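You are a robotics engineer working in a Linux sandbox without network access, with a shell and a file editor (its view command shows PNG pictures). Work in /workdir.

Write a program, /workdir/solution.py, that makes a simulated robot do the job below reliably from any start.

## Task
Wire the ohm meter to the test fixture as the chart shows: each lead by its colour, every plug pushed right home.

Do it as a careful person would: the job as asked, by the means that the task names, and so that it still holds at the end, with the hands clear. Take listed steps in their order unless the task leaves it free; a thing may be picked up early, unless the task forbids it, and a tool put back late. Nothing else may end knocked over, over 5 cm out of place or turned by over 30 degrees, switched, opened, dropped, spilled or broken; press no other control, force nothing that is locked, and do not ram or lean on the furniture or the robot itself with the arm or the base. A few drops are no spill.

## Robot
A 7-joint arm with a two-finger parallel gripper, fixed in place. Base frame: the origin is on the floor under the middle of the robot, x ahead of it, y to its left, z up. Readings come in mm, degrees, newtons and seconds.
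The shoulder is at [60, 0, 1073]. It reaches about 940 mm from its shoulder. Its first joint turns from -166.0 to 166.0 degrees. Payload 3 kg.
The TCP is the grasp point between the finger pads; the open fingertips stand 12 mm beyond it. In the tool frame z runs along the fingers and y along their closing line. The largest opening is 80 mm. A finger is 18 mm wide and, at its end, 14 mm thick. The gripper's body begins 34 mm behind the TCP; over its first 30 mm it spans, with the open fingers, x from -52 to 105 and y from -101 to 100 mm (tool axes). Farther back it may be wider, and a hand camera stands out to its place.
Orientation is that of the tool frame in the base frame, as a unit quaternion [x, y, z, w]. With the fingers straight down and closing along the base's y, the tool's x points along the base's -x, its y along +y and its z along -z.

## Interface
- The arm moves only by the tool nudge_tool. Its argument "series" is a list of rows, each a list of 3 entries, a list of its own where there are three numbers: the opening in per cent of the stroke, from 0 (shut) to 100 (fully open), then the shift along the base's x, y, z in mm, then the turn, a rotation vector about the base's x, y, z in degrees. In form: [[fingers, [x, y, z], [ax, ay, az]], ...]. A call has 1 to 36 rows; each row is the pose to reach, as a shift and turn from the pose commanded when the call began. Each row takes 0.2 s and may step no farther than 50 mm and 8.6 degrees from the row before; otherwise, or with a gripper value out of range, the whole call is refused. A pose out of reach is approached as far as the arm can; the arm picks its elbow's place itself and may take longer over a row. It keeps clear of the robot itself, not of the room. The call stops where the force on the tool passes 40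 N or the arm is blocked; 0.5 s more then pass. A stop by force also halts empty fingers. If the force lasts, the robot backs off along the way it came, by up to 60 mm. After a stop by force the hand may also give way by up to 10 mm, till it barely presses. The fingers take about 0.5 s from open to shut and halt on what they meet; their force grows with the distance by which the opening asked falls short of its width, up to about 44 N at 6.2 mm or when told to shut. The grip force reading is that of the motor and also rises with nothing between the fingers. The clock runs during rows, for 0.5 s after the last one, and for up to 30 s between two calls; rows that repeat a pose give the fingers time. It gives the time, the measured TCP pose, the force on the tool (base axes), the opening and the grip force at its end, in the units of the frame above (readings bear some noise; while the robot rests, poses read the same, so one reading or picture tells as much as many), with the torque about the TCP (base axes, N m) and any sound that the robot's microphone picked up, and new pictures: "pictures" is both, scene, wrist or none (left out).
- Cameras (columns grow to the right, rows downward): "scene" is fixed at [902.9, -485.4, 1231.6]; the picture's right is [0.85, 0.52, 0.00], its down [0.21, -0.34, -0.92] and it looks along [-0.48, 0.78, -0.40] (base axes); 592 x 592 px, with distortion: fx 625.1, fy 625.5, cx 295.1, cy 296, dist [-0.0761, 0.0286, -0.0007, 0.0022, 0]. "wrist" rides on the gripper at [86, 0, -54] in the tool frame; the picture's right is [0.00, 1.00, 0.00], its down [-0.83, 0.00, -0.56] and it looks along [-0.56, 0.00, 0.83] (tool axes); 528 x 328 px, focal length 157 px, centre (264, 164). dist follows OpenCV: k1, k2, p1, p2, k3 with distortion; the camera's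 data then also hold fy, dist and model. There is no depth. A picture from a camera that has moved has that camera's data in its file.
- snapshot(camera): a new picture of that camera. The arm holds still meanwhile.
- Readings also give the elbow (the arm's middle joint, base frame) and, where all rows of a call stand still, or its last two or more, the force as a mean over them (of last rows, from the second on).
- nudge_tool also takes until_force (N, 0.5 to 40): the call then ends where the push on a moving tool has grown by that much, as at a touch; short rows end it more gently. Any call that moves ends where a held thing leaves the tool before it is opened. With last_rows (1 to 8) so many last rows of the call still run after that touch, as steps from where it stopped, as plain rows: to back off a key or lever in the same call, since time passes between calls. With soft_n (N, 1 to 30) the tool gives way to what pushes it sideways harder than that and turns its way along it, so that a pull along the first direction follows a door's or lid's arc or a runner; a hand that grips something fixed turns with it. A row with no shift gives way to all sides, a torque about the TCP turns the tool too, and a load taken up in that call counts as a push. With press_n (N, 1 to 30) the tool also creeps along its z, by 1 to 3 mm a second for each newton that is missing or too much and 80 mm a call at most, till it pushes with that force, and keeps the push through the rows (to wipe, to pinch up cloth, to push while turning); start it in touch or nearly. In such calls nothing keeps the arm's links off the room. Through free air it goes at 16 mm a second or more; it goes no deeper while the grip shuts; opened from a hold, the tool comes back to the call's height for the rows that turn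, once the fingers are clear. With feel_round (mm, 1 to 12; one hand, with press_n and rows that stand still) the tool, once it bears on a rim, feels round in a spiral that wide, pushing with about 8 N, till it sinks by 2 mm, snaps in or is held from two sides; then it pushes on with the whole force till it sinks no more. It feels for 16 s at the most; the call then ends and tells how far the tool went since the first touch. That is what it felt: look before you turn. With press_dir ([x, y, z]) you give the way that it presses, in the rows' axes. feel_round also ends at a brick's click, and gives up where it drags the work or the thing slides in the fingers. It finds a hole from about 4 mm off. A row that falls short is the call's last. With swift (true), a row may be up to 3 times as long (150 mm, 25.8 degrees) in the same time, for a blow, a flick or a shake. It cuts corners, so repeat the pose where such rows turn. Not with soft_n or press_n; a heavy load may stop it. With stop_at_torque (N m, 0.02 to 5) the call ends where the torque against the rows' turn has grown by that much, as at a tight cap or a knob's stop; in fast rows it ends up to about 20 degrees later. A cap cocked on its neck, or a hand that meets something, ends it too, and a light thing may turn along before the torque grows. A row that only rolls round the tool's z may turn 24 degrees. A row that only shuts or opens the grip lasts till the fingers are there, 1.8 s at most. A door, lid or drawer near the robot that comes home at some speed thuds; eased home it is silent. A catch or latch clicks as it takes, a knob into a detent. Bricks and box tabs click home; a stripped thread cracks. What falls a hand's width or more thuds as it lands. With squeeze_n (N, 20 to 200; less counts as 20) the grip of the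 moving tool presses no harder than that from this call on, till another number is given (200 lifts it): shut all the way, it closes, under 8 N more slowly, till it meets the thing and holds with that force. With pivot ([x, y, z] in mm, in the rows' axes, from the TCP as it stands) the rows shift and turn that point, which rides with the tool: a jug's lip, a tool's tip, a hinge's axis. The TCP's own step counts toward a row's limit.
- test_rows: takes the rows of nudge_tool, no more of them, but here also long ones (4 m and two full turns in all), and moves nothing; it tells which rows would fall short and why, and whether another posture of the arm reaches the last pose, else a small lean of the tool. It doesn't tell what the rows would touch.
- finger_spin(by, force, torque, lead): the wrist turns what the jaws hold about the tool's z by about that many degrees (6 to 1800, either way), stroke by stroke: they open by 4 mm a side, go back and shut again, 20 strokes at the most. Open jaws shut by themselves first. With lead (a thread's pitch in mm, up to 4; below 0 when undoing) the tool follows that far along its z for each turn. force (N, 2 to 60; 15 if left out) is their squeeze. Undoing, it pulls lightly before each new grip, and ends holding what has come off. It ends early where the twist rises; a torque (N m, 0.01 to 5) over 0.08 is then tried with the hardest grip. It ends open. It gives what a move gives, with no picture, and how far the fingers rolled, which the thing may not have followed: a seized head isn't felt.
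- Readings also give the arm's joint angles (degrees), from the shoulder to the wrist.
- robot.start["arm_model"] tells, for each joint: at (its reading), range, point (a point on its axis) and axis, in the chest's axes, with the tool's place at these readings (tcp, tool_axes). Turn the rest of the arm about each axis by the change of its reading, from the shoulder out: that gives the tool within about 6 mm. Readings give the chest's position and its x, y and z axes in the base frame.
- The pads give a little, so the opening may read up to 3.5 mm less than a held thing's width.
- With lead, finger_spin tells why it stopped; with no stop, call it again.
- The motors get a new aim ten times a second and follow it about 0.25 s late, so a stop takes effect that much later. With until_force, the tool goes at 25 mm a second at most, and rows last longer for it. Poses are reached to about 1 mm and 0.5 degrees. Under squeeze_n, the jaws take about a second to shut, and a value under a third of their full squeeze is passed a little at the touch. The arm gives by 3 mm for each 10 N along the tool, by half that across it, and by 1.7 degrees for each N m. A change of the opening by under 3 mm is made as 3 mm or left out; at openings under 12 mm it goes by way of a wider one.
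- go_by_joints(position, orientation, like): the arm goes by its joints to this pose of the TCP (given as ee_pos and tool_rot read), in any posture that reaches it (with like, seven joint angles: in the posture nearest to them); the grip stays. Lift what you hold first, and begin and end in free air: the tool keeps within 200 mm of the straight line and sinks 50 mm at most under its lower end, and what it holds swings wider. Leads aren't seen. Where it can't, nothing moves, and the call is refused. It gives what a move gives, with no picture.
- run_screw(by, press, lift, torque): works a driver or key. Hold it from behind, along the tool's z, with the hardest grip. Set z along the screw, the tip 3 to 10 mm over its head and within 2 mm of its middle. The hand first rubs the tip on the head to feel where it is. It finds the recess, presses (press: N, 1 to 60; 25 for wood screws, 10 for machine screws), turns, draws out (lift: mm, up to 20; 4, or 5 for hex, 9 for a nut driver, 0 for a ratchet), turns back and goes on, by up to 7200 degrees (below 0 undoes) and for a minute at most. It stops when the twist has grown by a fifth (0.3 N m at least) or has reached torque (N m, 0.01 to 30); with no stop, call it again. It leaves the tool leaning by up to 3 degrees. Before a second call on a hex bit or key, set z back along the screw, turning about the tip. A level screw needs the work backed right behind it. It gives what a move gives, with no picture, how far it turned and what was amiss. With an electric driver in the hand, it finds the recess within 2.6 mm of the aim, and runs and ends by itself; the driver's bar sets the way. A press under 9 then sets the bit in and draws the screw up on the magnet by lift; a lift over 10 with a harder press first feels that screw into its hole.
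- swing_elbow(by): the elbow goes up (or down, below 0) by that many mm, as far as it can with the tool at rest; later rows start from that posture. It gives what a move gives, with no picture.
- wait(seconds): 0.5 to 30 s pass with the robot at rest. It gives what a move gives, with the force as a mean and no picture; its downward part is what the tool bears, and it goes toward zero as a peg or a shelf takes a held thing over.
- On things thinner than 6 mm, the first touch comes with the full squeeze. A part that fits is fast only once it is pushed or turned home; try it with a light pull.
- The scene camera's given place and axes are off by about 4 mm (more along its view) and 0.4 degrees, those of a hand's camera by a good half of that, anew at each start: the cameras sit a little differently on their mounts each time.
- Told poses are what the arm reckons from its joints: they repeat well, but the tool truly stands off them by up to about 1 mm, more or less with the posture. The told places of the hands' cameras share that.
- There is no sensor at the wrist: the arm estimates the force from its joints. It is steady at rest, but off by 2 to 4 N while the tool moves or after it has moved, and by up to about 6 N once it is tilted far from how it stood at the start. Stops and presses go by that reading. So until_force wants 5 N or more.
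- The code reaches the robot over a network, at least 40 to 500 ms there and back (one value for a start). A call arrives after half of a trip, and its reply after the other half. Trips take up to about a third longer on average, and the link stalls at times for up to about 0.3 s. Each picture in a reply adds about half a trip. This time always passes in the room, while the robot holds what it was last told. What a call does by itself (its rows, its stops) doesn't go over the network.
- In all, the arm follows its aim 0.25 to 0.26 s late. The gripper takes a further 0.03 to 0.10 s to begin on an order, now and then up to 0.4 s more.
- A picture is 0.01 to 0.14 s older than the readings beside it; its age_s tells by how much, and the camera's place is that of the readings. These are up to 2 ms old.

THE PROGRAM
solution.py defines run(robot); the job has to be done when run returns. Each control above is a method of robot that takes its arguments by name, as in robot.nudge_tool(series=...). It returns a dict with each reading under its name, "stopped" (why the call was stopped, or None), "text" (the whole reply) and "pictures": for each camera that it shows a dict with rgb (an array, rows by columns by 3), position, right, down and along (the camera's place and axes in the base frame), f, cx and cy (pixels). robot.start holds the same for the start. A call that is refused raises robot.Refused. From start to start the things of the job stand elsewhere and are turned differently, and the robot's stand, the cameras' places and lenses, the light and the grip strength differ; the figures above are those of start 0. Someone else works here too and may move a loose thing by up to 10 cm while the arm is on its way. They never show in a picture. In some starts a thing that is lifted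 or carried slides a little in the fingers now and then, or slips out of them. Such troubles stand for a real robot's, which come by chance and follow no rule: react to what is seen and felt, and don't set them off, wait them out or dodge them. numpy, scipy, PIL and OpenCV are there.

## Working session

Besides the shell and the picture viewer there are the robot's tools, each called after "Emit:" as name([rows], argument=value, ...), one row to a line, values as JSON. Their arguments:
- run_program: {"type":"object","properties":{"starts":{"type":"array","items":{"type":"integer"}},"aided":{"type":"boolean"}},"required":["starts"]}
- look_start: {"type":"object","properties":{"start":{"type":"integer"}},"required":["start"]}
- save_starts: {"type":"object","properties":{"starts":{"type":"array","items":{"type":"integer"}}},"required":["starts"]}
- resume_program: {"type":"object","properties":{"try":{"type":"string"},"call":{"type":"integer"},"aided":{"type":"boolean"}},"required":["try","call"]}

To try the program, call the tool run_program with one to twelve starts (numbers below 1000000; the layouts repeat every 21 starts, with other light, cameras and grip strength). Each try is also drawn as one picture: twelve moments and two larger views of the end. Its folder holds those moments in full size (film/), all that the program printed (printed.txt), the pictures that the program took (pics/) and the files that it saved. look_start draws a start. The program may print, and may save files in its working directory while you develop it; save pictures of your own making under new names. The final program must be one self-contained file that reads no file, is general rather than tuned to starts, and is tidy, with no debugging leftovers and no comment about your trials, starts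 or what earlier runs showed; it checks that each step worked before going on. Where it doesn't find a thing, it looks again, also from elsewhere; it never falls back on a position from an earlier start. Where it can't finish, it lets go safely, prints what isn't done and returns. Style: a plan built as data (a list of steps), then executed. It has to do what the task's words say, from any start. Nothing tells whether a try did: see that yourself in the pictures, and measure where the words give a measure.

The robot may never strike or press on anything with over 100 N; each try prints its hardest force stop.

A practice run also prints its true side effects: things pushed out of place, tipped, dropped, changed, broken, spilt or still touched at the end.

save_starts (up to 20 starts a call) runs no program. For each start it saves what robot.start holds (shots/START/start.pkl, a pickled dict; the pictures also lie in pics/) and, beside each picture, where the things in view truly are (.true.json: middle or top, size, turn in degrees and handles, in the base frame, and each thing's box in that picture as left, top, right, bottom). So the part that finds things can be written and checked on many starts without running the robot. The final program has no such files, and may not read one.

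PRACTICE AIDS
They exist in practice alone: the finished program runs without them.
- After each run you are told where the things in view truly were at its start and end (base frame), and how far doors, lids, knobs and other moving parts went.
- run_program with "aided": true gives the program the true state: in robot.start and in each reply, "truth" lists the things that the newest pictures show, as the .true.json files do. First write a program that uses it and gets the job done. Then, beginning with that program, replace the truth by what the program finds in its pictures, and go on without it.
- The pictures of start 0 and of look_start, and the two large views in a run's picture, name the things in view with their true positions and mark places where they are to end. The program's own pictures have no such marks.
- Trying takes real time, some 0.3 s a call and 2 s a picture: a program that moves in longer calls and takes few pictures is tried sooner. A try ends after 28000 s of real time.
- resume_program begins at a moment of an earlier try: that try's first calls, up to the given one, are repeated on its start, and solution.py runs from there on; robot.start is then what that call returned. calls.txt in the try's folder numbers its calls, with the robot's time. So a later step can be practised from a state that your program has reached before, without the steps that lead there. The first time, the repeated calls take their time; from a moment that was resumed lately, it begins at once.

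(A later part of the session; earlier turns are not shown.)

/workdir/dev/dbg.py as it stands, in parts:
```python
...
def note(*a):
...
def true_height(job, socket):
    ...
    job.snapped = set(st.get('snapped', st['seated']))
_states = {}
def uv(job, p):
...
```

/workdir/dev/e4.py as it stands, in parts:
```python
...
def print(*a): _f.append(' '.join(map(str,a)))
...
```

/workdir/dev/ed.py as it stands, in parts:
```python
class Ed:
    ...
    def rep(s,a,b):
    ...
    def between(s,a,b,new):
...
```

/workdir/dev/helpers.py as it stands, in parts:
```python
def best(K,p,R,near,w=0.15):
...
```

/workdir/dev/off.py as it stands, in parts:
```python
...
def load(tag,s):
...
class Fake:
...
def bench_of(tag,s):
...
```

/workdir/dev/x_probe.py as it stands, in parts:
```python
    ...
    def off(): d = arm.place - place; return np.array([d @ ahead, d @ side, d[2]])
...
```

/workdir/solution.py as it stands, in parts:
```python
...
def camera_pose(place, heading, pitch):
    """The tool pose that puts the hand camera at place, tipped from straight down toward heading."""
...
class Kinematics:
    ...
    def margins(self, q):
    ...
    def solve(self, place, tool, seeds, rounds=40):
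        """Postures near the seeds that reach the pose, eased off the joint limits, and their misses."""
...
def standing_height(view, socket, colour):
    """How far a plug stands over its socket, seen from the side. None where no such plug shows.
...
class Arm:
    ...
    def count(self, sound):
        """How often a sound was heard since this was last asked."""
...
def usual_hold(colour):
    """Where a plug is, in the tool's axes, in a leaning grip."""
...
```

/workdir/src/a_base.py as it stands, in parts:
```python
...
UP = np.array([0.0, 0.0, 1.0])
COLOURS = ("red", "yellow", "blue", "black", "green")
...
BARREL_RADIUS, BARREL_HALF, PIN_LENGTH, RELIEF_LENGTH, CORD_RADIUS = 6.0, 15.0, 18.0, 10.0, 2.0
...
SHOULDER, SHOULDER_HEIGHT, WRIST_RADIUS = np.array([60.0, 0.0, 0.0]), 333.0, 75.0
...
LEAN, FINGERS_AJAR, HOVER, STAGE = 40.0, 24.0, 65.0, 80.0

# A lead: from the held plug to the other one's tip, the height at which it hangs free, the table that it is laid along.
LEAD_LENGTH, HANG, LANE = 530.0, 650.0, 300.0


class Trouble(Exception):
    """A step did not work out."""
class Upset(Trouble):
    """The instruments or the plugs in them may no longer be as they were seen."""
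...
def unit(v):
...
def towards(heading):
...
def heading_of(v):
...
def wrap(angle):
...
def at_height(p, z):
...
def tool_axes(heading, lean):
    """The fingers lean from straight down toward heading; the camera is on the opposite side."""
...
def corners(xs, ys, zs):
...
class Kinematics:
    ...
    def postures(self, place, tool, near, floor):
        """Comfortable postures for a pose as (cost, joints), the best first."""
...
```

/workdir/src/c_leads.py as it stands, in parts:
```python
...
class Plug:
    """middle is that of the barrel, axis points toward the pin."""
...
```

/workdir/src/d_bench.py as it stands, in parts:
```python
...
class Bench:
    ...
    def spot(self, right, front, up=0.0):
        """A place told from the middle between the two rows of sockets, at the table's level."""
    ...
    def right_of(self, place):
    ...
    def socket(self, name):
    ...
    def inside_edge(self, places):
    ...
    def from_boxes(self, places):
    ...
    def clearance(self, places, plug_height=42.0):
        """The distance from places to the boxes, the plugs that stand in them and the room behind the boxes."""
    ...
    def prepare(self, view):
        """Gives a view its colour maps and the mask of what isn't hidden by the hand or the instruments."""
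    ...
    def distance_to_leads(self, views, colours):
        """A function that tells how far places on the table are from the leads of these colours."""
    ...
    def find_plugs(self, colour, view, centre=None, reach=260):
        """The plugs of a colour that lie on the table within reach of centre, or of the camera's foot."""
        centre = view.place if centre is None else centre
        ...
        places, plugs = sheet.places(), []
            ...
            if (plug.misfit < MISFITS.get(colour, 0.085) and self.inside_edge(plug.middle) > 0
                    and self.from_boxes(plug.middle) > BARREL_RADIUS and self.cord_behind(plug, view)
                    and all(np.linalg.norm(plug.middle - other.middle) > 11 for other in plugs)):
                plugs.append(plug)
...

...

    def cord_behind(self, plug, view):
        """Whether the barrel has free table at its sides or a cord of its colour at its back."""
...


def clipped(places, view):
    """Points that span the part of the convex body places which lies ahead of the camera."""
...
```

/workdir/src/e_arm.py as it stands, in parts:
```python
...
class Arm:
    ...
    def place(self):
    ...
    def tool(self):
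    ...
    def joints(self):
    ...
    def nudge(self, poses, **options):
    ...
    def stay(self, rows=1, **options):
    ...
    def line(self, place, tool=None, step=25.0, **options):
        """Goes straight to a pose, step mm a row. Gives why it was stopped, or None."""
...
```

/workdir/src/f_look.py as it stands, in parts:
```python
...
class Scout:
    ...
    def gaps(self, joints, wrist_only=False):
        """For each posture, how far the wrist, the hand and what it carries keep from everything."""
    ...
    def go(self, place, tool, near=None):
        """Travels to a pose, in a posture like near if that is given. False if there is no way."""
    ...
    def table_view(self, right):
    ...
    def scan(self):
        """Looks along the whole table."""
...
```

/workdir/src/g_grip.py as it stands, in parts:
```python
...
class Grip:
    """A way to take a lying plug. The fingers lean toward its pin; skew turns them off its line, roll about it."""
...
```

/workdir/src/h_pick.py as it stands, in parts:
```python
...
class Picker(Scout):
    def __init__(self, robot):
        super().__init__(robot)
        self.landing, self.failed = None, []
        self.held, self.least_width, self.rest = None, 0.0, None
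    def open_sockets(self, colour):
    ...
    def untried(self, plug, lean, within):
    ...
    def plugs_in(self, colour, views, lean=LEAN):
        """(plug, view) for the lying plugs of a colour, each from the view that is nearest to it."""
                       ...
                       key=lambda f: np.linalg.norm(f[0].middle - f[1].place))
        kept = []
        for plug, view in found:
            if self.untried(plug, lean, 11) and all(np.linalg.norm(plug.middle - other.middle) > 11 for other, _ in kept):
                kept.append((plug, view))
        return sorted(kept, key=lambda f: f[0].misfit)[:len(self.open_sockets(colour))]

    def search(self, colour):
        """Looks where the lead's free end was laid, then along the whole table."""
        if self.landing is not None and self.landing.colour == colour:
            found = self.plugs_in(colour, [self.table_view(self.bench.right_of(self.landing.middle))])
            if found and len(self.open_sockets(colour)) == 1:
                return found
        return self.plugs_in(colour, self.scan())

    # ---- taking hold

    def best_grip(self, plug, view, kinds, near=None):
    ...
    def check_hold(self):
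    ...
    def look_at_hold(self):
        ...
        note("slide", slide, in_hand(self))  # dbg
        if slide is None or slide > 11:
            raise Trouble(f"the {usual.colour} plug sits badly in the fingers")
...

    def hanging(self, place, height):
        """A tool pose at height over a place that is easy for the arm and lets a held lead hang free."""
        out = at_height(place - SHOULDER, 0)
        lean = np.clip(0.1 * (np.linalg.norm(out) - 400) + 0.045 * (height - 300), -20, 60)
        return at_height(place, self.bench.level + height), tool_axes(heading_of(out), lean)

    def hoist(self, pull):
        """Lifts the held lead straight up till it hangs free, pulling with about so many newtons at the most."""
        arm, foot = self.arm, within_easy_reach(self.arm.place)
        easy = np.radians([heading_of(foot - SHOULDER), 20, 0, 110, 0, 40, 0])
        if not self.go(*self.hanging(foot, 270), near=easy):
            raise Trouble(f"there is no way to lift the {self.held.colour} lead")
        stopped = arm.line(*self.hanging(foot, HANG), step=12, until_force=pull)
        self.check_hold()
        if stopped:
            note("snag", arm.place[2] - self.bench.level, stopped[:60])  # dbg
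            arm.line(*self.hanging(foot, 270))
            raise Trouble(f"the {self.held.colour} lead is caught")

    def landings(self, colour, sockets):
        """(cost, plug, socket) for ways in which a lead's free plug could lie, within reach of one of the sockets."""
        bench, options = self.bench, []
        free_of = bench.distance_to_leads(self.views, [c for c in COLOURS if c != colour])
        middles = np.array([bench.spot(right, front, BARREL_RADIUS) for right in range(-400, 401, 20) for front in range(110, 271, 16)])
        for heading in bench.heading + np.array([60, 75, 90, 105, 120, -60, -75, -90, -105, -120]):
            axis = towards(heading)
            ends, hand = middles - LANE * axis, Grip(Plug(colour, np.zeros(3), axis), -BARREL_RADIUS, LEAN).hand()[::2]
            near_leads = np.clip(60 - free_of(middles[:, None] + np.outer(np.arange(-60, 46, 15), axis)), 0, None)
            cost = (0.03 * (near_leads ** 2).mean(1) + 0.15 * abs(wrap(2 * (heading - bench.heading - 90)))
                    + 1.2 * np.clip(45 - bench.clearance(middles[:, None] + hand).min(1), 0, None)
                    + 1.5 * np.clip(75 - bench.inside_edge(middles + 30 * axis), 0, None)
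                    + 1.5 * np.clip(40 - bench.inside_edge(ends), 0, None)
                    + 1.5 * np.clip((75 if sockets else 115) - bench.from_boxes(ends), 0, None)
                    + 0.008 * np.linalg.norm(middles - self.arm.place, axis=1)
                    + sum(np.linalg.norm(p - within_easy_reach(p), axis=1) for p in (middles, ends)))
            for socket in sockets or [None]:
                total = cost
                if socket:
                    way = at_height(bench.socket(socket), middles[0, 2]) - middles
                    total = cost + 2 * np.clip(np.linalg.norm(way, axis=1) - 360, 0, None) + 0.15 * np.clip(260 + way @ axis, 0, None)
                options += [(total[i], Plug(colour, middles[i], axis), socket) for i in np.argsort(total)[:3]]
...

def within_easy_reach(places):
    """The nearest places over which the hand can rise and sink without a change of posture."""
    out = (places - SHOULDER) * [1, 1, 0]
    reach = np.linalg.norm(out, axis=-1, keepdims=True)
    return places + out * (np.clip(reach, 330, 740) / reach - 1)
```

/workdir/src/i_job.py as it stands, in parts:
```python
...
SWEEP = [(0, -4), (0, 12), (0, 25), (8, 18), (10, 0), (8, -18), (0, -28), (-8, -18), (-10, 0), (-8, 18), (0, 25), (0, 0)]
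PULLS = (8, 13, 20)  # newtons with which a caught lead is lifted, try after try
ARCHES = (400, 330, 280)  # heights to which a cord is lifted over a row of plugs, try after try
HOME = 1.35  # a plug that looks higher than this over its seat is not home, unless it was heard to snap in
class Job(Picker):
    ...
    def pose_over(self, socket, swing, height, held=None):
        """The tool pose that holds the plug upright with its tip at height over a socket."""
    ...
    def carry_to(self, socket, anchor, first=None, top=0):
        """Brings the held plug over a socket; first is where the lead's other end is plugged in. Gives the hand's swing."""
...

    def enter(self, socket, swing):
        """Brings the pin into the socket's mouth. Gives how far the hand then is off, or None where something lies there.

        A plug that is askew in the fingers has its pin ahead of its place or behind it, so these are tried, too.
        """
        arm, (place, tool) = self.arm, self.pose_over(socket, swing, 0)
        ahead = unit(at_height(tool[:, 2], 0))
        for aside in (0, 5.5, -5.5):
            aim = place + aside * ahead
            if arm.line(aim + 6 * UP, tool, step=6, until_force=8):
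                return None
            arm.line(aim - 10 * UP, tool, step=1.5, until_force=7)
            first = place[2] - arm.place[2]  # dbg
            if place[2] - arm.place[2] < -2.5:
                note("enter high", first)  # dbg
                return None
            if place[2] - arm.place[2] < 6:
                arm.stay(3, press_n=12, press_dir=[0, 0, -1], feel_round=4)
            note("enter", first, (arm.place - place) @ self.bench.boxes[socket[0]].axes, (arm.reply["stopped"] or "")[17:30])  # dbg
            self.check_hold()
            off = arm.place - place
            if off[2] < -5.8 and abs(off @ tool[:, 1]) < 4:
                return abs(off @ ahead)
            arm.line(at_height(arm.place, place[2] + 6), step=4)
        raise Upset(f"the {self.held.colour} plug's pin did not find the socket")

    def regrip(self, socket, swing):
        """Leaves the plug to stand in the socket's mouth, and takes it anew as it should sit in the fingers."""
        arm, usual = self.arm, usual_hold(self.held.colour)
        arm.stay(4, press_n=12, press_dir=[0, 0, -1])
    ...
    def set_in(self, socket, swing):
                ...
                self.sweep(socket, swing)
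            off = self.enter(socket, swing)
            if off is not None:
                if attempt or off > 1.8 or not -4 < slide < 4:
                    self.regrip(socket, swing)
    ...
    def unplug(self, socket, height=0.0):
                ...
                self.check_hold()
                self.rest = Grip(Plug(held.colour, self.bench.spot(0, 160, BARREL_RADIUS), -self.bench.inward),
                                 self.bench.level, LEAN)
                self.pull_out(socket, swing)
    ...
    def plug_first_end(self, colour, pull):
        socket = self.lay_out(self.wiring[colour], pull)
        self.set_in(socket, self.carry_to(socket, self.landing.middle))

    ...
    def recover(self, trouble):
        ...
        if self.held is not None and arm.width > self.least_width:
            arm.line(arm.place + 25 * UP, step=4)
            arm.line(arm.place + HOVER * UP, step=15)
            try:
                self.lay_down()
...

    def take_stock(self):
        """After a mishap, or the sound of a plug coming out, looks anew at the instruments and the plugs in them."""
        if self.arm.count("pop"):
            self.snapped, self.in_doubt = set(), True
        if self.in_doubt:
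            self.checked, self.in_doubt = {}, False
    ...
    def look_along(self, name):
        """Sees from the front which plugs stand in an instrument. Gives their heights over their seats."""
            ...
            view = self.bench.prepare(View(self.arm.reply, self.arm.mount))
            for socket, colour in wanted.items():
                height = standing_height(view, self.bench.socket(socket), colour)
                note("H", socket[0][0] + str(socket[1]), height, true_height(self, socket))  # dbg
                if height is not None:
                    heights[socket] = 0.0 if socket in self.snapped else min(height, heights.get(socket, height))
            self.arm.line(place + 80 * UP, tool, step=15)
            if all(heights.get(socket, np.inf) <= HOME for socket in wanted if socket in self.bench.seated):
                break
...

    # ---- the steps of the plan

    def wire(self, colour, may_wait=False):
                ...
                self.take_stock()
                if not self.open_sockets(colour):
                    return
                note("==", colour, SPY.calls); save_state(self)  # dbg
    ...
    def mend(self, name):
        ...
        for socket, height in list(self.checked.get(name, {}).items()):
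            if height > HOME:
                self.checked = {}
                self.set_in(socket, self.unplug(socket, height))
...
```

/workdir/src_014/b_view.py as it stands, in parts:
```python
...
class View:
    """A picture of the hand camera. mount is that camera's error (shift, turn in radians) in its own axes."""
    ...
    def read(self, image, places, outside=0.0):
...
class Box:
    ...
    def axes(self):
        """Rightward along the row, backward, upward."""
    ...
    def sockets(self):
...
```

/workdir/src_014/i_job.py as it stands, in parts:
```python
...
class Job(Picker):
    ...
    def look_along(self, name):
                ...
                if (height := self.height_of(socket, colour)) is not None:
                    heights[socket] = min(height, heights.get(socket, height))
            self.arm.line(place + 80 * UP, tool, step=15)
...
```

View /workdir/view/a.png

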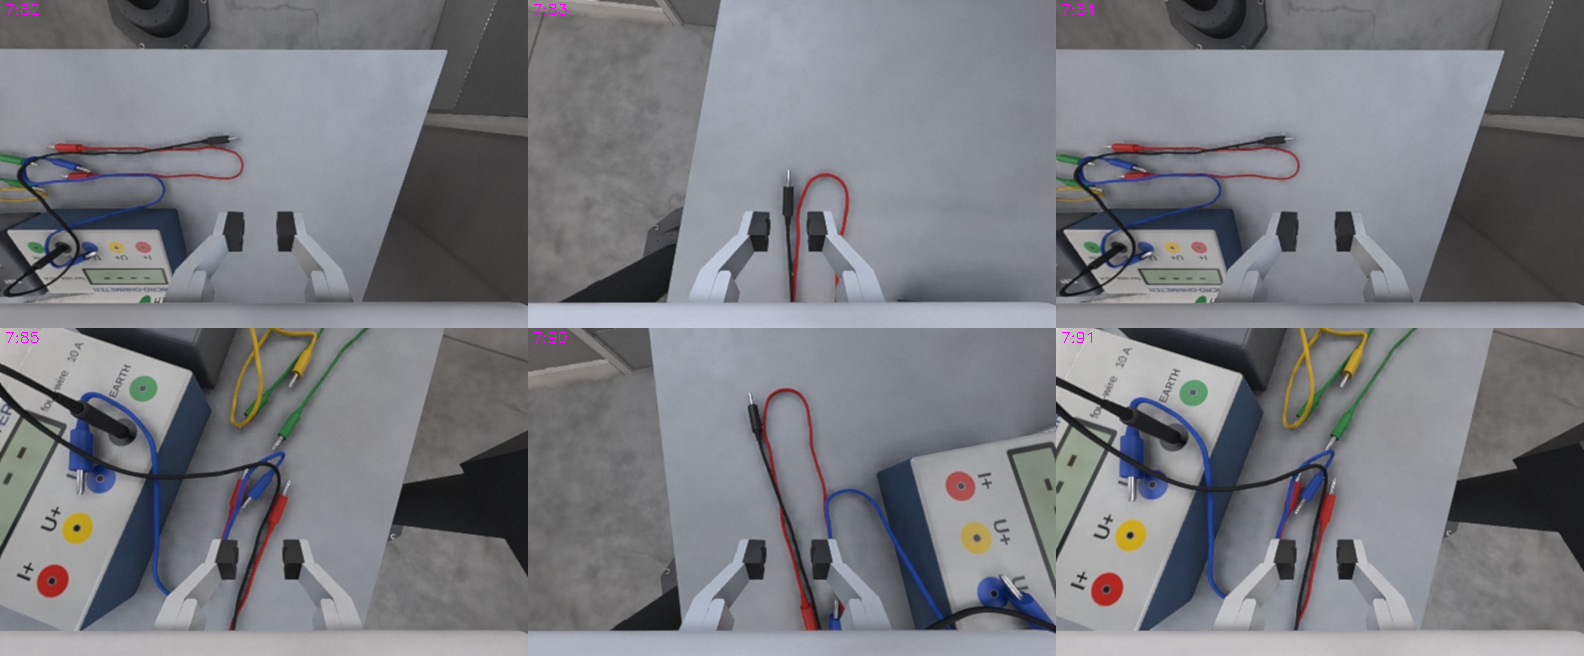

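```bash
cd /workdir && nproc && cat > dev/t_phantom.py <<'EOF'
exec(open('/workdir/dev/off.py').read())
import multiprocessing as mp
cv2.setNumThreads(1)
def work(a):
    tag,s=a; log=load(tag,s); b=bench_of(tag,s); out=[]
    L=[(n,r) for n,r in enumerate(log) if n>5 and 'wrist' in r['pictures'] and r['width']>15]
    for n,r in L[::max(1,len(L)//40)]:
        v=View(r,b.mount)
        if v.axes[2,2]>-0.6: continue
        b.seated={k:1 for k in b.colour if any('plug' in t['name'] and np.linalg.norm((np.array(t['centre'])-b.socket(k))[:2])<9 for t in r['truth'])}
        b.prepare(v)
        for c in ('black',):
            T=[np.array(t['centre'],float) for t in r['truth'] if t['name']==c+' plug']
            for p in b.find_plugs(c,v):
                real=any(np.linalg.norm((t-p.middle)[:2])<14 for t in T)
                frame=np.array([p.axis,np.cross(UP,p.axis),UP])
                core=p.middle+corners(np.arange(-12,12.1,2),(-3.6,-1.8,0,1.8,3.6),(0,))@frame
                out.append((real,p.misfit,float(v.read(v.tints[c],core).mean()),float(np.percentile(v.read(v.tints[c],core).reshape(13,5).min(1),40)),np.linalg.norm(p.middle-v.place),tag,s,n))
    return out
jobs=[('014',s) for s in (1,2,7,12,13,14,15,16,17,18,19,20)]+[('018',7),('018',13)]+[('013',s) for s in (0,3,5,6,8,9,10,11)]
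with mp.Pool() as P: R=sum(P.map(work,jobs,1),[])
pickle.dump(R,open('/tmp/ph.pkl','wb'))
for real in (True,False):
    A=np.array([r[1:5] for r in R if r[0]==real]); print(real,len(A)); print(np.array2string(np.percentile(A,[0,2,5,10,25,50,75,90,95,100],axis=0).T,precision=2))
EOF
time python3 dev/t_phantom.py
```

```text
2
True 527
[[  0.03   0.04   0.05   0.06   0.07   0.09   0.11   0.13   0.14   0.16]
 [  0.82   0.9    0.93   0.96   0.99   1.     1.     1.     1.     1.  ]
 [  0.01   0.64   0.75   0.83   0.97   1.     1.     1.     1.     1.  ]
 [115.15 124.83 139.54 168.82 202.43 235.9  259.26 304.95 332.97 372.57]]
False 97
[[  0.01   0.02   0.05   0.07   0.11   0.13   0.15   0.16   0.16   0.16]
 [  0.22   0.4    0.47   0.5    0.6    0.69   0.85   0.93   0.97   1.  ]
 [  0.     0.     0.     0.     0.     0.25   0.54   0.83   0.95   1.  ]
 [112.92 125.22 137.7  167.94 224.75 296.16 333.09 349.85 355.13 366.47]]
real	1m55.742s
user	3m37.909s
sys	0m4.719s
```

```bash
cd /workdir && grep -n -B8 -A8 "is caught" runs/018_start7/dbg.txt | cut -c1-190; grep -n -B3 -A3 "passed its limit" runs/018_start7/dbg.txt | cut -c1-60 | head -40
```

```text
543-found [] []
544-== red 1871
545-found [] [] #242
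546-cord u106 d77 e168 h53 (0, 162, 7)
547-take (0, 162, 7) clutter 0.00 high 0.17
548-width 4.10
549-landing u100 d147 e98 h90 None 0.89
550-snag 271.88 stopped in row 2: the force on the tool changed by as much a
551:TROUBLE the red lead is caught
552-   [1892 t=4072] nudge_tool stopped in row 3: the force on the tool passed its limit at 46 N (the readings are from after the stop); the c  [  1.1,  7.4,-13.7]
553-== red 1898
554-   [1900 t=4084] go_by_joints the force on the tool passed its limit at 55 N (the readings are from after the stop); the commanded pose is n  [-1.2, 4.1,-0.4]
555-TROUBLE the arm was stopped on its way: the force on the tool passed its limit at 55 N (the readings are from after the stop); the commanded pose is now the measured one #243
556-again meter 145.63 #244
557-again meter 0.94 #245
558-H m0 None T?
559-H m1 0.00 T-0
120-regrip 11.10
121-push 5.22 3.00 no snap #55
122-TROUBLE the yellow plug did not go home in the fixture
123:   [439 t=963] nudge_tool stopped in row 5: the force on
124-== yellow 441 #56 #57 #58 #59
125-found [('u267 d65 e196 h-95', 0.03), ('u96 d81 e164 h66'
126-close u95 d82 e163 h67 0.05 moved 1.89
--
134-enter 1.38 [-0.8, 4. ,-3.4] 
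135-enter 3.48 [ 5. ,-5.4,-9.5] 
136-TROUBLE the yellow plug's pin did not find the socket
137:   [502 t=1125] nudge_tool stopped in row 1: the force o
138-again meter 0.00 #64
139-H m0 None T?
140-H m1 None T?
--
549-landing u100 d147 e98 h90 None 0.89
550-snag 271.88 stopped in row 2: the force on the tool chan
551-TROUBLE the red lead is caught
552:   [1892 t=4072] nudge_tool stopped in row 3: the force 
553-== red 1898
554:   [1900 t=4084] go_by_joints the force on the tool pass
555:TROUBLE the arm was stopped on its way: the force on the
556-again meter 145.63 #244
557-again meter 0.94 #245
558-H m0 None T?
--
572-== red 1940
573-found [] [] #253
574-cord u93 d100 e130 h30 (0, 180, 0)
575:   [1949 t=4162] nudge_tool stopped in row 12: the force
576-take (0, 180, 0) clutter 0.00 high -0.32
577-width 3.00
578-landing u120 d138 e99 h90 None 0.64
--
695-== red 2304 #309 #310 #311 #312
696-found [('u114 d126 e109 h-39', 0.04), ('u162 d54 e202 h-
697-close u112 d125 e110 h-39 0.03 moved 2.07
698:   [2328 t=4855] nudge_tool stopped in row 13: the force
699-take (40.0, 0, 0) clutter 1.38 high 0.20
```

```bash
cd /workdir && grep "passed its limit" runs/018_start7/dbg.txt | sed -E 's/the force on the tool passed its limit//; s/\(the readings.*\);//' | cut -c1-130; grep -h "passed its limit" runs/013_*/dbg.txt runs/014_*/dbg.txt | sed -E 's/the force on the tool passed its limit//; s/\(the readings.*\);//' | cut -c1-110 | head -20; sed -n 112,124p runs/018_start7/dbg.txt | cut -c1-100; sed -n 105,112p runs/018_start7/dbg.txt | cut -c1-100;  sed -n 573,577p runs/018_start7/dbg.txt | cut -c1-60
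```

```text
   [439 t=963] nudge_tool stopped in row 5:  at 40 N  the c  [-0.2, 2. , 1.4]
   [502 t=1125] nudge_tool stopped in row 1:  at 40 N  the c  [0.1,2.9,1.8] #63
   [1892 t=4072] nudge_tool stopped in row 3:  at 46 N  the c  [  1.1,  7.4,-13.7]
   [1900 t=4084] go_by_joints  at 55 N  the commanded pose is n  [-1.2, 4.1,-0.4]
TROUBLE the arm was stopped on its way:  at 55 N  the commanded pose is now the measured one #243
   [1949 t=4162] nudge_tool stopped in row 12:  at 40 N  the   [-1.3, 3. , 0.7]
   [2328 t=4855] nudge_tool stopped in row 13:  at 40 N  the   [-0.4, 0.8,-0.5]
   [297 t=457] nudge_tool stopped in row 9:  at 40 N  the c  [-0.7, 0.8, 0.9]
   [695 t=1170] nudge_tool stopped in row 9:  at 40 N  the c  [ 0.4, 0. ,-1.1]
   [53 t=81] nudge_tool stopped in row 3:  at 40 N  the c  [ 0.2,-0.9, 4.3]
   [51 t=68] nudge_tool stopped in row 3:  at 40 N  the c  [-0.4, 0.2, 1.7]
   [1095 t=1767] go_by_joints  at 40 N  the commanded pose is n  [ 3.5,-1.7,-0.8] #149
   [84 t=119] nudge_tool stopped in row 3:  at 40 N  the c  [ 1. , 2.7,-2.2]
   [152 t=252] nudge_tool stopped in row 11:  at 40 N  the   [-0.1, 0. , 0. ]
   [53 t=88] nudge_tool stopped in row 4:  at 40 N  the c  [-1.1,-0.9, 0.5] #12
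   [165 t=274] nudge_tool stopped in row 7:  at 40 N  the c  [0.1,1.6,0.2] #27
   [545 t=1000] nudge_tool stopped in row 15:  at 40 N  the   [2.5,6.1,4.7]
   [597 t=1140] nudge_tool stopped in row 13:  at 40 N  the   [0.1,3. ,2.1]
   [945 t=1756] nudge_tool stopped in row 11:  at 40 N  the   [-1.5,-0.9,-1.2]
slide 10.10 T(ax-10 tilt21)
sweep False [ 0.2,-0.4, 2.3]
enter 9.88 [ 0.2, 0.1,-9.9] 
regrip 11.10
push 7.72 2.40 no snap #54
slide -0.50 T(ax-10 tilt14)
sweep False [0.6,0.1,1.5]
enter 9.98 [ -0.6,  0.1,-10. ] 
regrip 11.10
push 5.22 3.00 no snap #55
TROUBLE the yellow plug did not go home in the fixture
   [439 t=963] nudge_tool stopped in row 5: the force on the tool passed its limit at 40 N (the read
== yellow 441 #56 #57 #58 #59
carry ('fixture', 0) 0 wound 0.00 #52
slide 1.10 T(ax1 tilt11)
enter 1.08 [-3.3, 2.5,-5.3] 
enter 4.78 [ -6. ,  3.4,-10.2] 
enter 9.88 [ 0.3,-5.6,-9.9] 
regrip 11.10
push 5.82 3.10 no snap #53
slide 10.10 T(ax-10 tilt21)
found [] [] #253
cord u93 d100 e130 h30 (0, 180, 0)
   [1949 t=4162] nudge_tool stopped in row 12: the force on 
take (0, 180, 0) clutter 0.00 high -0.32
width 3.00
```

```bash
cd /workdir && cp -r src src_018 && cat dev/ed.py && cat > /tmp/e.py <<'EOF'
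import sys; sys.path.insert(0,'/workdir/dev')
from ed import Ed
with Ed('a_base.py') as e:
    e.rep('''# A lead: from the held plug to the other one's tip, the height at which it hangs free, the table that it is laid along.
LEAD_LENGTH, HANG, LANE = 530.0, 650.0, 300.0
''','''# A lead that hangs from the hand: how far down and how far beside the hand its free end is, the height at which
# it hangs free, and how much table it is laid along.
LEAD_LENGTH, OVERHANG, HANG, LANE = 490.0, 45.0, 650.0, 280.0

PATIENCE = 2400.0  # seconds after which nothing new is begun
''')
with Ed('d_bench.py') as e:
    e.rep('self.cord_behind(plug, view)','self.like_a_barrel(plug, view)')
    e.between('    def cord_behind','def clipped','''    def like_a_barrel(self, plug, view):
        """Whether a plug has its colour all over, and table at its sides. Shade between two cords can look black."""
        frame, tint = np.array([plug.axis, np.cross(UP, plug.axis), UP]), view.tints[plug.colour]
        core = plug.middle + corners(np.arange(-12, 13, 2), np.linspace(-3.6, 3.6, 5), (0,)) @ frame
        sides = plug.middle + corners((-8, 0, 8), (-12, 12), (0,)) @ frame
        return (view.read(tint, core).mean() > (0.84 if plug.colour == "black" else 0.5)
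                and view.read(view.table, sides).mean() > 0.45 and view.read(tint, sides).mean() < 0.4)


''')
EOF
python3 /tmp/e.py; tail -22 src/d_bench.py
```

```text
class Ed:
    def __init__(s,p): s.p='/workdir/src/'+p; s.t=open(s.p).read()
    def rep(s,a,b):
        assert s.t.count(a)==1,(s.t.count(a),a[:70]); s.t=s.t.replace(a,b)
    def between(s,a,b,new):
        i=s.t.index(a); j=s.t.index(b,i+1) if b else len(s.t); s.t=s.t[:i]+new+s.t[j:]
    def __enter__(s): return s
    def __exit__(s,e,*a):
        if e is None: open(s.p,'w').write(s.t)
            return [], lumps
        rays = towards(headings)[:, None] * np.arange(-14, 15, 2)[:, None]
        along = read_at(cover, sheet.pixel(spots[:, None, None] + rays)).mean(-1)
        return [Plug(colour, spot, towards(headings[a.argmax()])) for spot, a in zip(spots, along) if a.max() > 0.4], lumps

    def like_a_barrel(self, plug, view):
        """Whether a plug has its colour all over, and table at its sides. Shade between two cords can look black."""
        frame, tint = np.array([plug.axis, np.cross(UP, plug.axis), UP]), view.tints[plug.colour]
        core = plug.middle + corners(np.arange(-12, 13, 2), np.linspace(-3.6, 3.6, 5), (0,)) @ frame
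        sides = plug.middle + corners((-8, 0, 8), (-12, 12), (0,)) @ frame
        return (view.read(tint, core).mean() > (0.84 if plug.colour == "black" else 0.5)
                and view.read(view.table, sides).mean() > 0.45 and view.read(tint, sides).mean() < 0.4)


def clipped(places, view):
    """Points that span the part of the convex body places which lies ahead of the camera."""
    depth = (places - view.place) @ view.axes[:, 2] - 10
    cuts = [places[a] + (places[b] - places[a]) * depth[a] / (depth[a] - depth[b])
            for a in np.nonzero(depth > 0)[0] for b in np.nonzero(depth <= 0)[0]]
    return np.vstack([places[depth > 0]] + cuts)
```

```bash
cd /workdir && cat > /tmp/e.py <<'EOF'
import sys; sys.path.insert(0,'/workdir/dev')
from ed import Ed
with Ed('h_pick.py') as e:
    e.rep("self.landing, self.failed = None, []","self.laid, self.failed = [], []")
    e.between("        kept = []\n","    # ---- taking hold",'''        kept = []
        for plug, view in found:
            if all(np.linalg.norm(plug.middle - other.middle) > 11 for other, _ in kept):
                kept.append((plug, view))
        likeliest = sorted(kept, key=lambda f: f[0].misfit)[:len(self.open_sockets(colour))]
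        return [(plug, view) for plug, view in likeliest if self.untried(plug, lean, 11)]

    def search(self, colour):
        """Looks where the lead's free end was laid, then along the whole table."""
        if self.laid and self.laid[-1].colour == colour and len(self.open_sockets(colour)) == 1:
            found = self.plugs_in(colour, [self.table_view(self.bench.right_of(self.laid[-1].middle))])
            if found:
                return found
        return self.plugs_in(colour, self.scan())

''')
    e.between("    def hanging(","def within_easy_reach",'''    def hanging(self, place, height):
        """A tool pose at height that is easy for the arm and lets the held lead hang over a place."""
        out = at_height(place - SHOULDER, 0)
        lean = np.clip(0.1 * (np.linalg.norm(out) - 450) + 0.045 * (height - 300), -20, 42)
        beside = OVERHANG * np.sign(self.held.axis[0]) * unit(out)
        return at_height(place - beside, self.bench.level + height), tool_axes(heading_of(out), lean)

    def hoist(self, pull):
        """Lifts the held lead straight up till it hangs free, pulling with about so many newtons at the most."""
        arm, start, foot = self.arm, self.arm.place, within_easy_reach(self.arm.place)
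        easy = np.radians([heading_of(foot - SHOULDER), 20, 0, 110, 0, 40, 0])
        caught = "force" in (arm.line(at_height(start, self.bench.level + 270), step=12, until_force=pull) or "")
        if not caught:
            if not self.go(*self.hanging(foot, 270), near=easy):
                raise Trouble(f"there is no way to lift the {self.held.colour} lead")
            caught = arm.line(*self.hanging(foot, HANG), step=12, until_force=pull)
        self.check_hold()
        if caught:
            note("snag", arm.place[2] - self.bench.level, str(caught)[:60])  # dbg
            arm.line(at_height(arm.place, start[2]))
            raise Trouble(f"the {self.held.colour} lead is caught")

    def landings(self, colour, sockets):
        """(cost, plug, socket) for ways in which a lead's free plug could lie, within reach of one of the sockets."""
        bench, options = self.bench, []
        free_of = bench.distance_to_leads(self.views, [c for c in COLOURS if c != colour])
        middles = np.array([bench.spot(right, front, BARREL_RADIUS) for right in range(-440, 441, 20) for front in range(110, 271, 16)])
        tried = sum(np.clip(45 - 0.3 * np.linalg.norm(middles - plug.middle, axis=1), 0, None)
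                    for plug in self.laid if plug.colour == colour)
        for heading in bench.heading + np.array([60, 75, 90, 105, 120, -60, -75, -90, -105, -120]):
            axis = towards(heading)
            ends, hand = middles - LANE * axis, Grip(Plug(colour, np.zeros(3), axis), -BARREL_RADIUS, LEAN).hand()[::2]
            near_leads = np.clip(60 - free_of(middles[:, None] + np.outer(np.arange(-60, 46, 15), axis)), 0, None)
            cost = (tried + 0.03 * (near_leads ** 2).mean(1) + 0.15 * abs(wrap(2 * (heading - bench.heading - 90)))
                    + 1.2 * np.clip(45 - bench.clearance(middles[:, None] + hand).min(1), 0, None)
                    + 1.5 * np.clip(70 - bench.inside_edge(middles + 30 * axis), 0, None)
                    + 1.5 * np.clip(40 - bench.inside_edge(ends), 0, None)
                    + 1.5 * np.clip((75 if sockets else 115) - bench.from_boxes(ends), 0, None)
                    + 0.008 * np.linalg.norm(middles - self.arm.place, axis=1)
                    + sum(np.linalg.norm(p - within_easy_reach(p), axis=1) for p in (middles + 40 * axis, ends)))
            for socket in sockets or [None]:
                total = cost
                if socket:
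                    way = at_height(bench.socket(socket), middles[0, 2]) - middles
                    total = cost + 2 * np.clip(np.linalg.norm(way, axis=1) - 350, 0, None) + 0.15 * np.clip(260 + way @ axis, 0, None)
                options += [(total[i], Plug(colour, middles[i], axis), socket) for i in np.argsort(total)[:3]]
        return sorted(options, key=lambda option: option[0])

    def lay_out(self, sockets, pull):
        """Lifts a lead clear of all others by the end in the hand, and lays its other end on open table.

        That end is set on its pin and tipped over along a lane. Gives the one of the sockets that the held end
        then reaches best.
        """
        arm, bench, colour = self.arm, self.bench, self.held.colour
        for cost, plug, socket in self.landings(colour, sockets):
            grip = Grip(plug, bench.level, LEAN)
            if any(self.gaps(joints[None], wrist_only=True)[0] > 5 for _, joints in self.postures(grip.place, grip.tool)[:2]):
                break
        note("landing", uv(self, plug), "f%.0f" % (-(plug.middle - bench.middle) @ towards(bench.heading)), socket, cost)  # dbg
        self.hoist(pull)
        self.laid.append(plug)
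        self.failed, start, end = [], plug.middle + 40 * plug.axis, plug.middle - LANE * plug.axis
        self.rest = Grip(Plug(colour, end, -plug.axis), bench.level, LEAN if sockets else 0)
        stopped = (arm.line(*self.hanging(start, HANG), step=14) or arm.stay(8)
                   or arm.line(*self.hanging(start, LEAD_LENGTH + 55), step=12)
                   or arm.line(*self.hanging(end, 250), step=14))
        self.check_hold()
        if stopped:
            raise Upset(f"the {colour} lead could not be laid out: {stopped}")
        return socket


''')
    e.rep('"""The nearest places over which the hand can rise and sink without a change of posture."""','"""The nearest places over which a lead can be raised and lowered without a change of posture."""')
    e.rep("np.clip(reach, 330, 740)","np.clip(reach, 375, 745)")
with Ed('i_job.py') as e:
    e.rep("PULLS = (8, 13, 20)","""# Where the pin is set down (ahead, aside) to find the socket's mouth: right on it, then at places to slide in from.
PROBES = [(0, 0), (10, 0), (-7, 0), (10, 1.5), (10, -1.5), (16, 0)]
PULLS = (8, 13, 20)""")
    e.between("    def enter(","    def regrip(",'''    def enter(self, socket, swing):
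        """Brings the pin into the socket's mouth. False where something lies on the socket.

        A plug that is askew in the fingers has its pin off its place. Slid lightly over the socket, the pin
        drops in, and the rest of the way sets the plug straight.
        """
        arm, (place, tool) = self.arm, self.pose_over(socket, swing, 0)
        for ahead, aside in PROBES:
            middle, offset = place + aside * tool[:, 1], ahead * unit(at_height(tool[:, 2], 0))
            if not arm.line(middle + offset + 5 * UP, tool, step=6, until_force=8):
                arm.line(middle + offset - 10 * UP, tool, step=1.5, until_force=6)
            touch = arm.place[2]
            if touch > place[2] + 2.5:
                note("enter high", ahead, touch - place[2])  # dbg
                if not ahead:
                    return False
            elif ahead:
                shares = np.concatenate([np.linspace(1, -0.12, 28), [-0.06, 0, 0]])
                arm.nudge([(at_height(middle + s * offset, touch), tool) for s in shares], press_n=4, press_dir=[0, 0, -1])
            if place[2] - 5.8 < arm.place[2] < place[2] - 1:
                arm.stay(5, press_n=10, press_dir=[0, 0, -1])
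            note("enter", ahead, aside, place[2] - touch, (arm.place - place) @ self.bench.boxes[socket[0]].axes)  # dbg
            self.check_hold()
            if arm.place[2] <= place[2] - 5.8:
                return True
            arm.line(at_height(arm.place, place[2] + 6), step=4)
        raise Upset(f"the {self.held.colour} plug's pin did not find the socket")

''')
    e.rep('''            off = self.enter(socket, swing)
            if off is not None:
                if attempt or off > 1.8 or not -4 < slide < 4:''','''            if self.enter(socket, swing):
                if attempt or abs(slide) > 4:''')
    e.rep('''                self.rest = Grip(Plug(held.colour, self.bench.spot(0, 160, BARREL_RADIUS), -self.bench.inward),
                                 self.bench.level, LEAN)''','''                in_front = self.bench.spot(self.bench.right_of(place), 160, BARREL_RADIUS)
                self.rest = Grip(Plug(held.colour, in_front, -self.bench.inward), self.bench.level, LEAN)''')
    e.rep("self.carry_to(socket, self.landing.middle)","self.carry_to(socket, self.laid[-1].middle)")
    e.rep('''            arm.line(arm.place + 25 * UP, step=4)
            arm.line(arm.place + HOVER * UP, step=15)
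            try:''','''            if self.bench.from_boxes(arm.place) < 50:
                arm.line(arm.place + 25 * UP, step=4)
                arm.line(arm.place + HOVER * UP, step=15)
            try:''')
    e.rep('''        for socket, colour in wanted.items():
            self.bench.seated.pop(socket, None)
''','''        heights.update({socket: 0.0 for socket in wanted if socket in self.snapped})
        for socket, colour in wanted.items():
            self.bench.seated.pop(socket, None)
''')
    e.rep("heights[socket] = 0.0 if socket in self.snapped else min(height, heights.get(socket, height))","heights[socket] = min(height, heights.get(socket, height))")
    e.rep("if all(heights.get(socket, np.inf) <= HOME for socket in wanted if socket in self.bench.seated):","if all(heights.get(socket, np.inf) <= (np.inf if socket in self.snapped else HOME) and socket in heights\n                   for socket in wanted if socket in self.bench.seated):")
    e.rep("                if not self.open_sockets(colour):\n","                if not self.open_sockets(colour) or self.arm.reply[\"time\"] > PATIENCE:\n")
with Ed('h_pick.py') as e:
    e.rep("slide > 11","slide > 7")
EOF
python3 /tmp/e.py; grep -n "snapped" src/i_job.py; sed -n '/def look_along/,/return heights/p' src/i_job.py
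```

```text
15:        self.checked, self.snapped, self.in_doubt = {}, set(), False
127:        """Pushes the plug down. Gives whether it snapped in."""
135:        """Lets go of a plug that has snapped in, and backs away from it."""
138:        self.snapped.add(socket)
235:            self.snapped, self.in_doubt = set(), True
258:            if all(heights.get(socket, np.inf) <= (np.inf if socket in self.snapped else HOME) and socket in heights
261:        heights.update({socket: 0.0 for socket in wanted if socket in self.snapped})
    def look_along(self, name):
        """Sees from the front which plugs stand in an instrument. Gives their heights over their seats."""
        box, heights = self.bench.boxes[name], {}
        wanted = {socket: colour for colour in COLOURS for socket in self.wiring[colour] if socket[0] == name}
        for right in (0, 60, -60):
            place, tool = camera_pose(box.middle + box.axes @ [right, -150, 20], box.heading + 90, 84)
            if not self.go(place + 80 * UP, tool):
                continue
            self.arm.line(place, tool, step=15, pictures="wrist")
            view = self.bench.prepare(View(self.arm.reply, self.arm.mount))
            for socket, colour in wanted.items():
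                height = standing_height(view, self.bench.socket(socket), colour)
                note("H", socket[0][0] + str(socket[1]), height, true_height(self, socket))  # dbg
                if height is not None:
                    heights[socket] = min(height, heights.get(socket, height))
            self.arm.line(place + 80 * UP, tool, step=15)
            if all(heights.get(socket, np.inf) <= (np.inf if socket in self.snapped else HOME) and socket in heights
                   for socket in wanted if socket in self.bench.seated):
                break
        heights.update({socket: 0.0 for socket in wanted if socket in self.snapped})
        for socket, colour in wanted.items():
            self.bench.seated.pop(socket, None)
            if socket in heights:
                self.bench.seated[socket] = colour
        return heights
```

```bash
cd /workdir && cat > /tmp/e.py <<'EOF'
import sys; sys.path.insert(0,'/workdir/dev')
from ed import Ed
with Ed('i_job.py') as e:
    e.between("    def look_along(","    # ---- the steps",'''    def look_along(self, name):
        """Sees from the front which plugs stand in an instrument. Gives their heights over their seats."""
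        box, heights = self.bench.boxes[name], {}
        wanted = {socket: colour for colour in COLOURS for socket in self.wiring[colour] if socket[0] == name}
        for right in (0, 60, -60):
            place, tool = camera_pose(box.middle + box.axes @ [right, -150, 20], box.heading + 90, 84)
            if not self.go(place + 80 * UP, tool):
                continue
            self.arm.line(place, tool, step=15, pictures="wrist")
            view = self.bench.prepare(View(self.arm.reply, self.arm.mount))
            for socket, colour in wanted.items():
                height = standing_height(view, self.bench.socket(socket), colour)
                note("H", socket[0][0] + str(socket[1]), height, true_height(self, socket))  # dbg
                if height is not None:
                    heights[socket] = 0.0 if socket in self.snapped else min(height, heights.get(socket, height))
            self.arm.line(place + 80 * UP, tool, step=15)
            if all(heights.get(socket, np.inf) <= HOME for socket in wanted if socket in self.bench.seated):
                break
        heights.update({socket: 0.0 for socket in wanted if socket in self.snapped})  # cords may hide it
        for socket, colour in wanted.items():
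            self.bench.seated.pop(socket, None)
            if socket in heights:
                self.bench.seated[socket] = colour
        return heights

''')
    e.rep('''        self.bench.seated.pop(socket, None)
        self.in_doubt |= arm.count("pop") > 1
''','''        self.listen(pops=int(socket in self.snapped))
        self.bench.seated.pop(socket, None)
        self.snapped.discard(socket)
''')
    e.rep('''    def take_stock(self):
        """After a mishap, or the sound of a plug coming out, looks anew at the instruments and the plugs in them."""
        if self.arm.count("pop"):
            self.snapped, self.in_doubt = set(), True
''','''    def listen(self, pops=0):
        """Trusts no plug any more if more than so many were heard to come out."""
        if self.arm.count("pop") > pops:
            self.snapped, self.in_doubt = set(), True

    def take_stock(self):
        """After a mishap, or the sound of a plug coming out, looks anew at the instruments and the plugs in them."""
        self.listen()
''')
    e.rep("            if height > HOME:\n","            if height > HOME and self.arm.reply[\"time\"] < PATIENCE:\n")
EOF
python3 /tmp/e.py; grep -q PATIENCE dev/dbg.py || sed -i 's/^_states = {}/_states = {}\nPATIENCE = 1250.0/' dev/dbg.py; python3 dev/build.py; python3 -m pyflakes solution.py 2>/dev/null | head
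cat > dev/t_hang.py <<'EOF'
exec(open('/workdir/dev/off.py').read())
log=load('018',13); j=Job(Fake(log[0])); j.bench=bench_of('018',13); j.held=usual_hold('red'); K=j.arm.kinematics
for r in (375,450,600,745):
    for az in (-20,60,110):
        foot=SHOULDER+r*towards(az); q=np.radians([[az,20,0,110,0,40,0]]); out=[]
        for h in (270,400,545,650):
            p,t=j.hanging(foot,h); q,m=K.solve(p,t,q); out.append('%.0f/%.0f'%(m[0],np.degrees(K.margins(q).min())))
        print(r,az,out)
EOF
python3 dev/t_hang.py
```

```text
1780 lines
375 -20 ['0/18', '0/29', '0/49', '0/63']
375 60 ['0/18', '0/29', '0/49', '0/63']
375 110 ['0/18', '0/29', '0/49', '0/54']
450 -20 ['0/25', '0/34', '0/52', '0/69']
450 60 ['0/25', '0/34', '0/52', '0/69']
450 110 ['0/25', '0/34', '0/52', '0/54']
600 -20 ['0/41', '0/47', '0/61', '0/76']
600 60 ['0/41', '0/47', '0/61', '0/76']
600 110 ['0/41', '0/47', '0/54', '0/54']
745 -20 ['0/53', '0/61', '0/71', '0/74']
745 60 ['0/53', '0/61', '0/71', '0/74']
745 110 ['0/53', '0/54', '0/54', '0/54']
```

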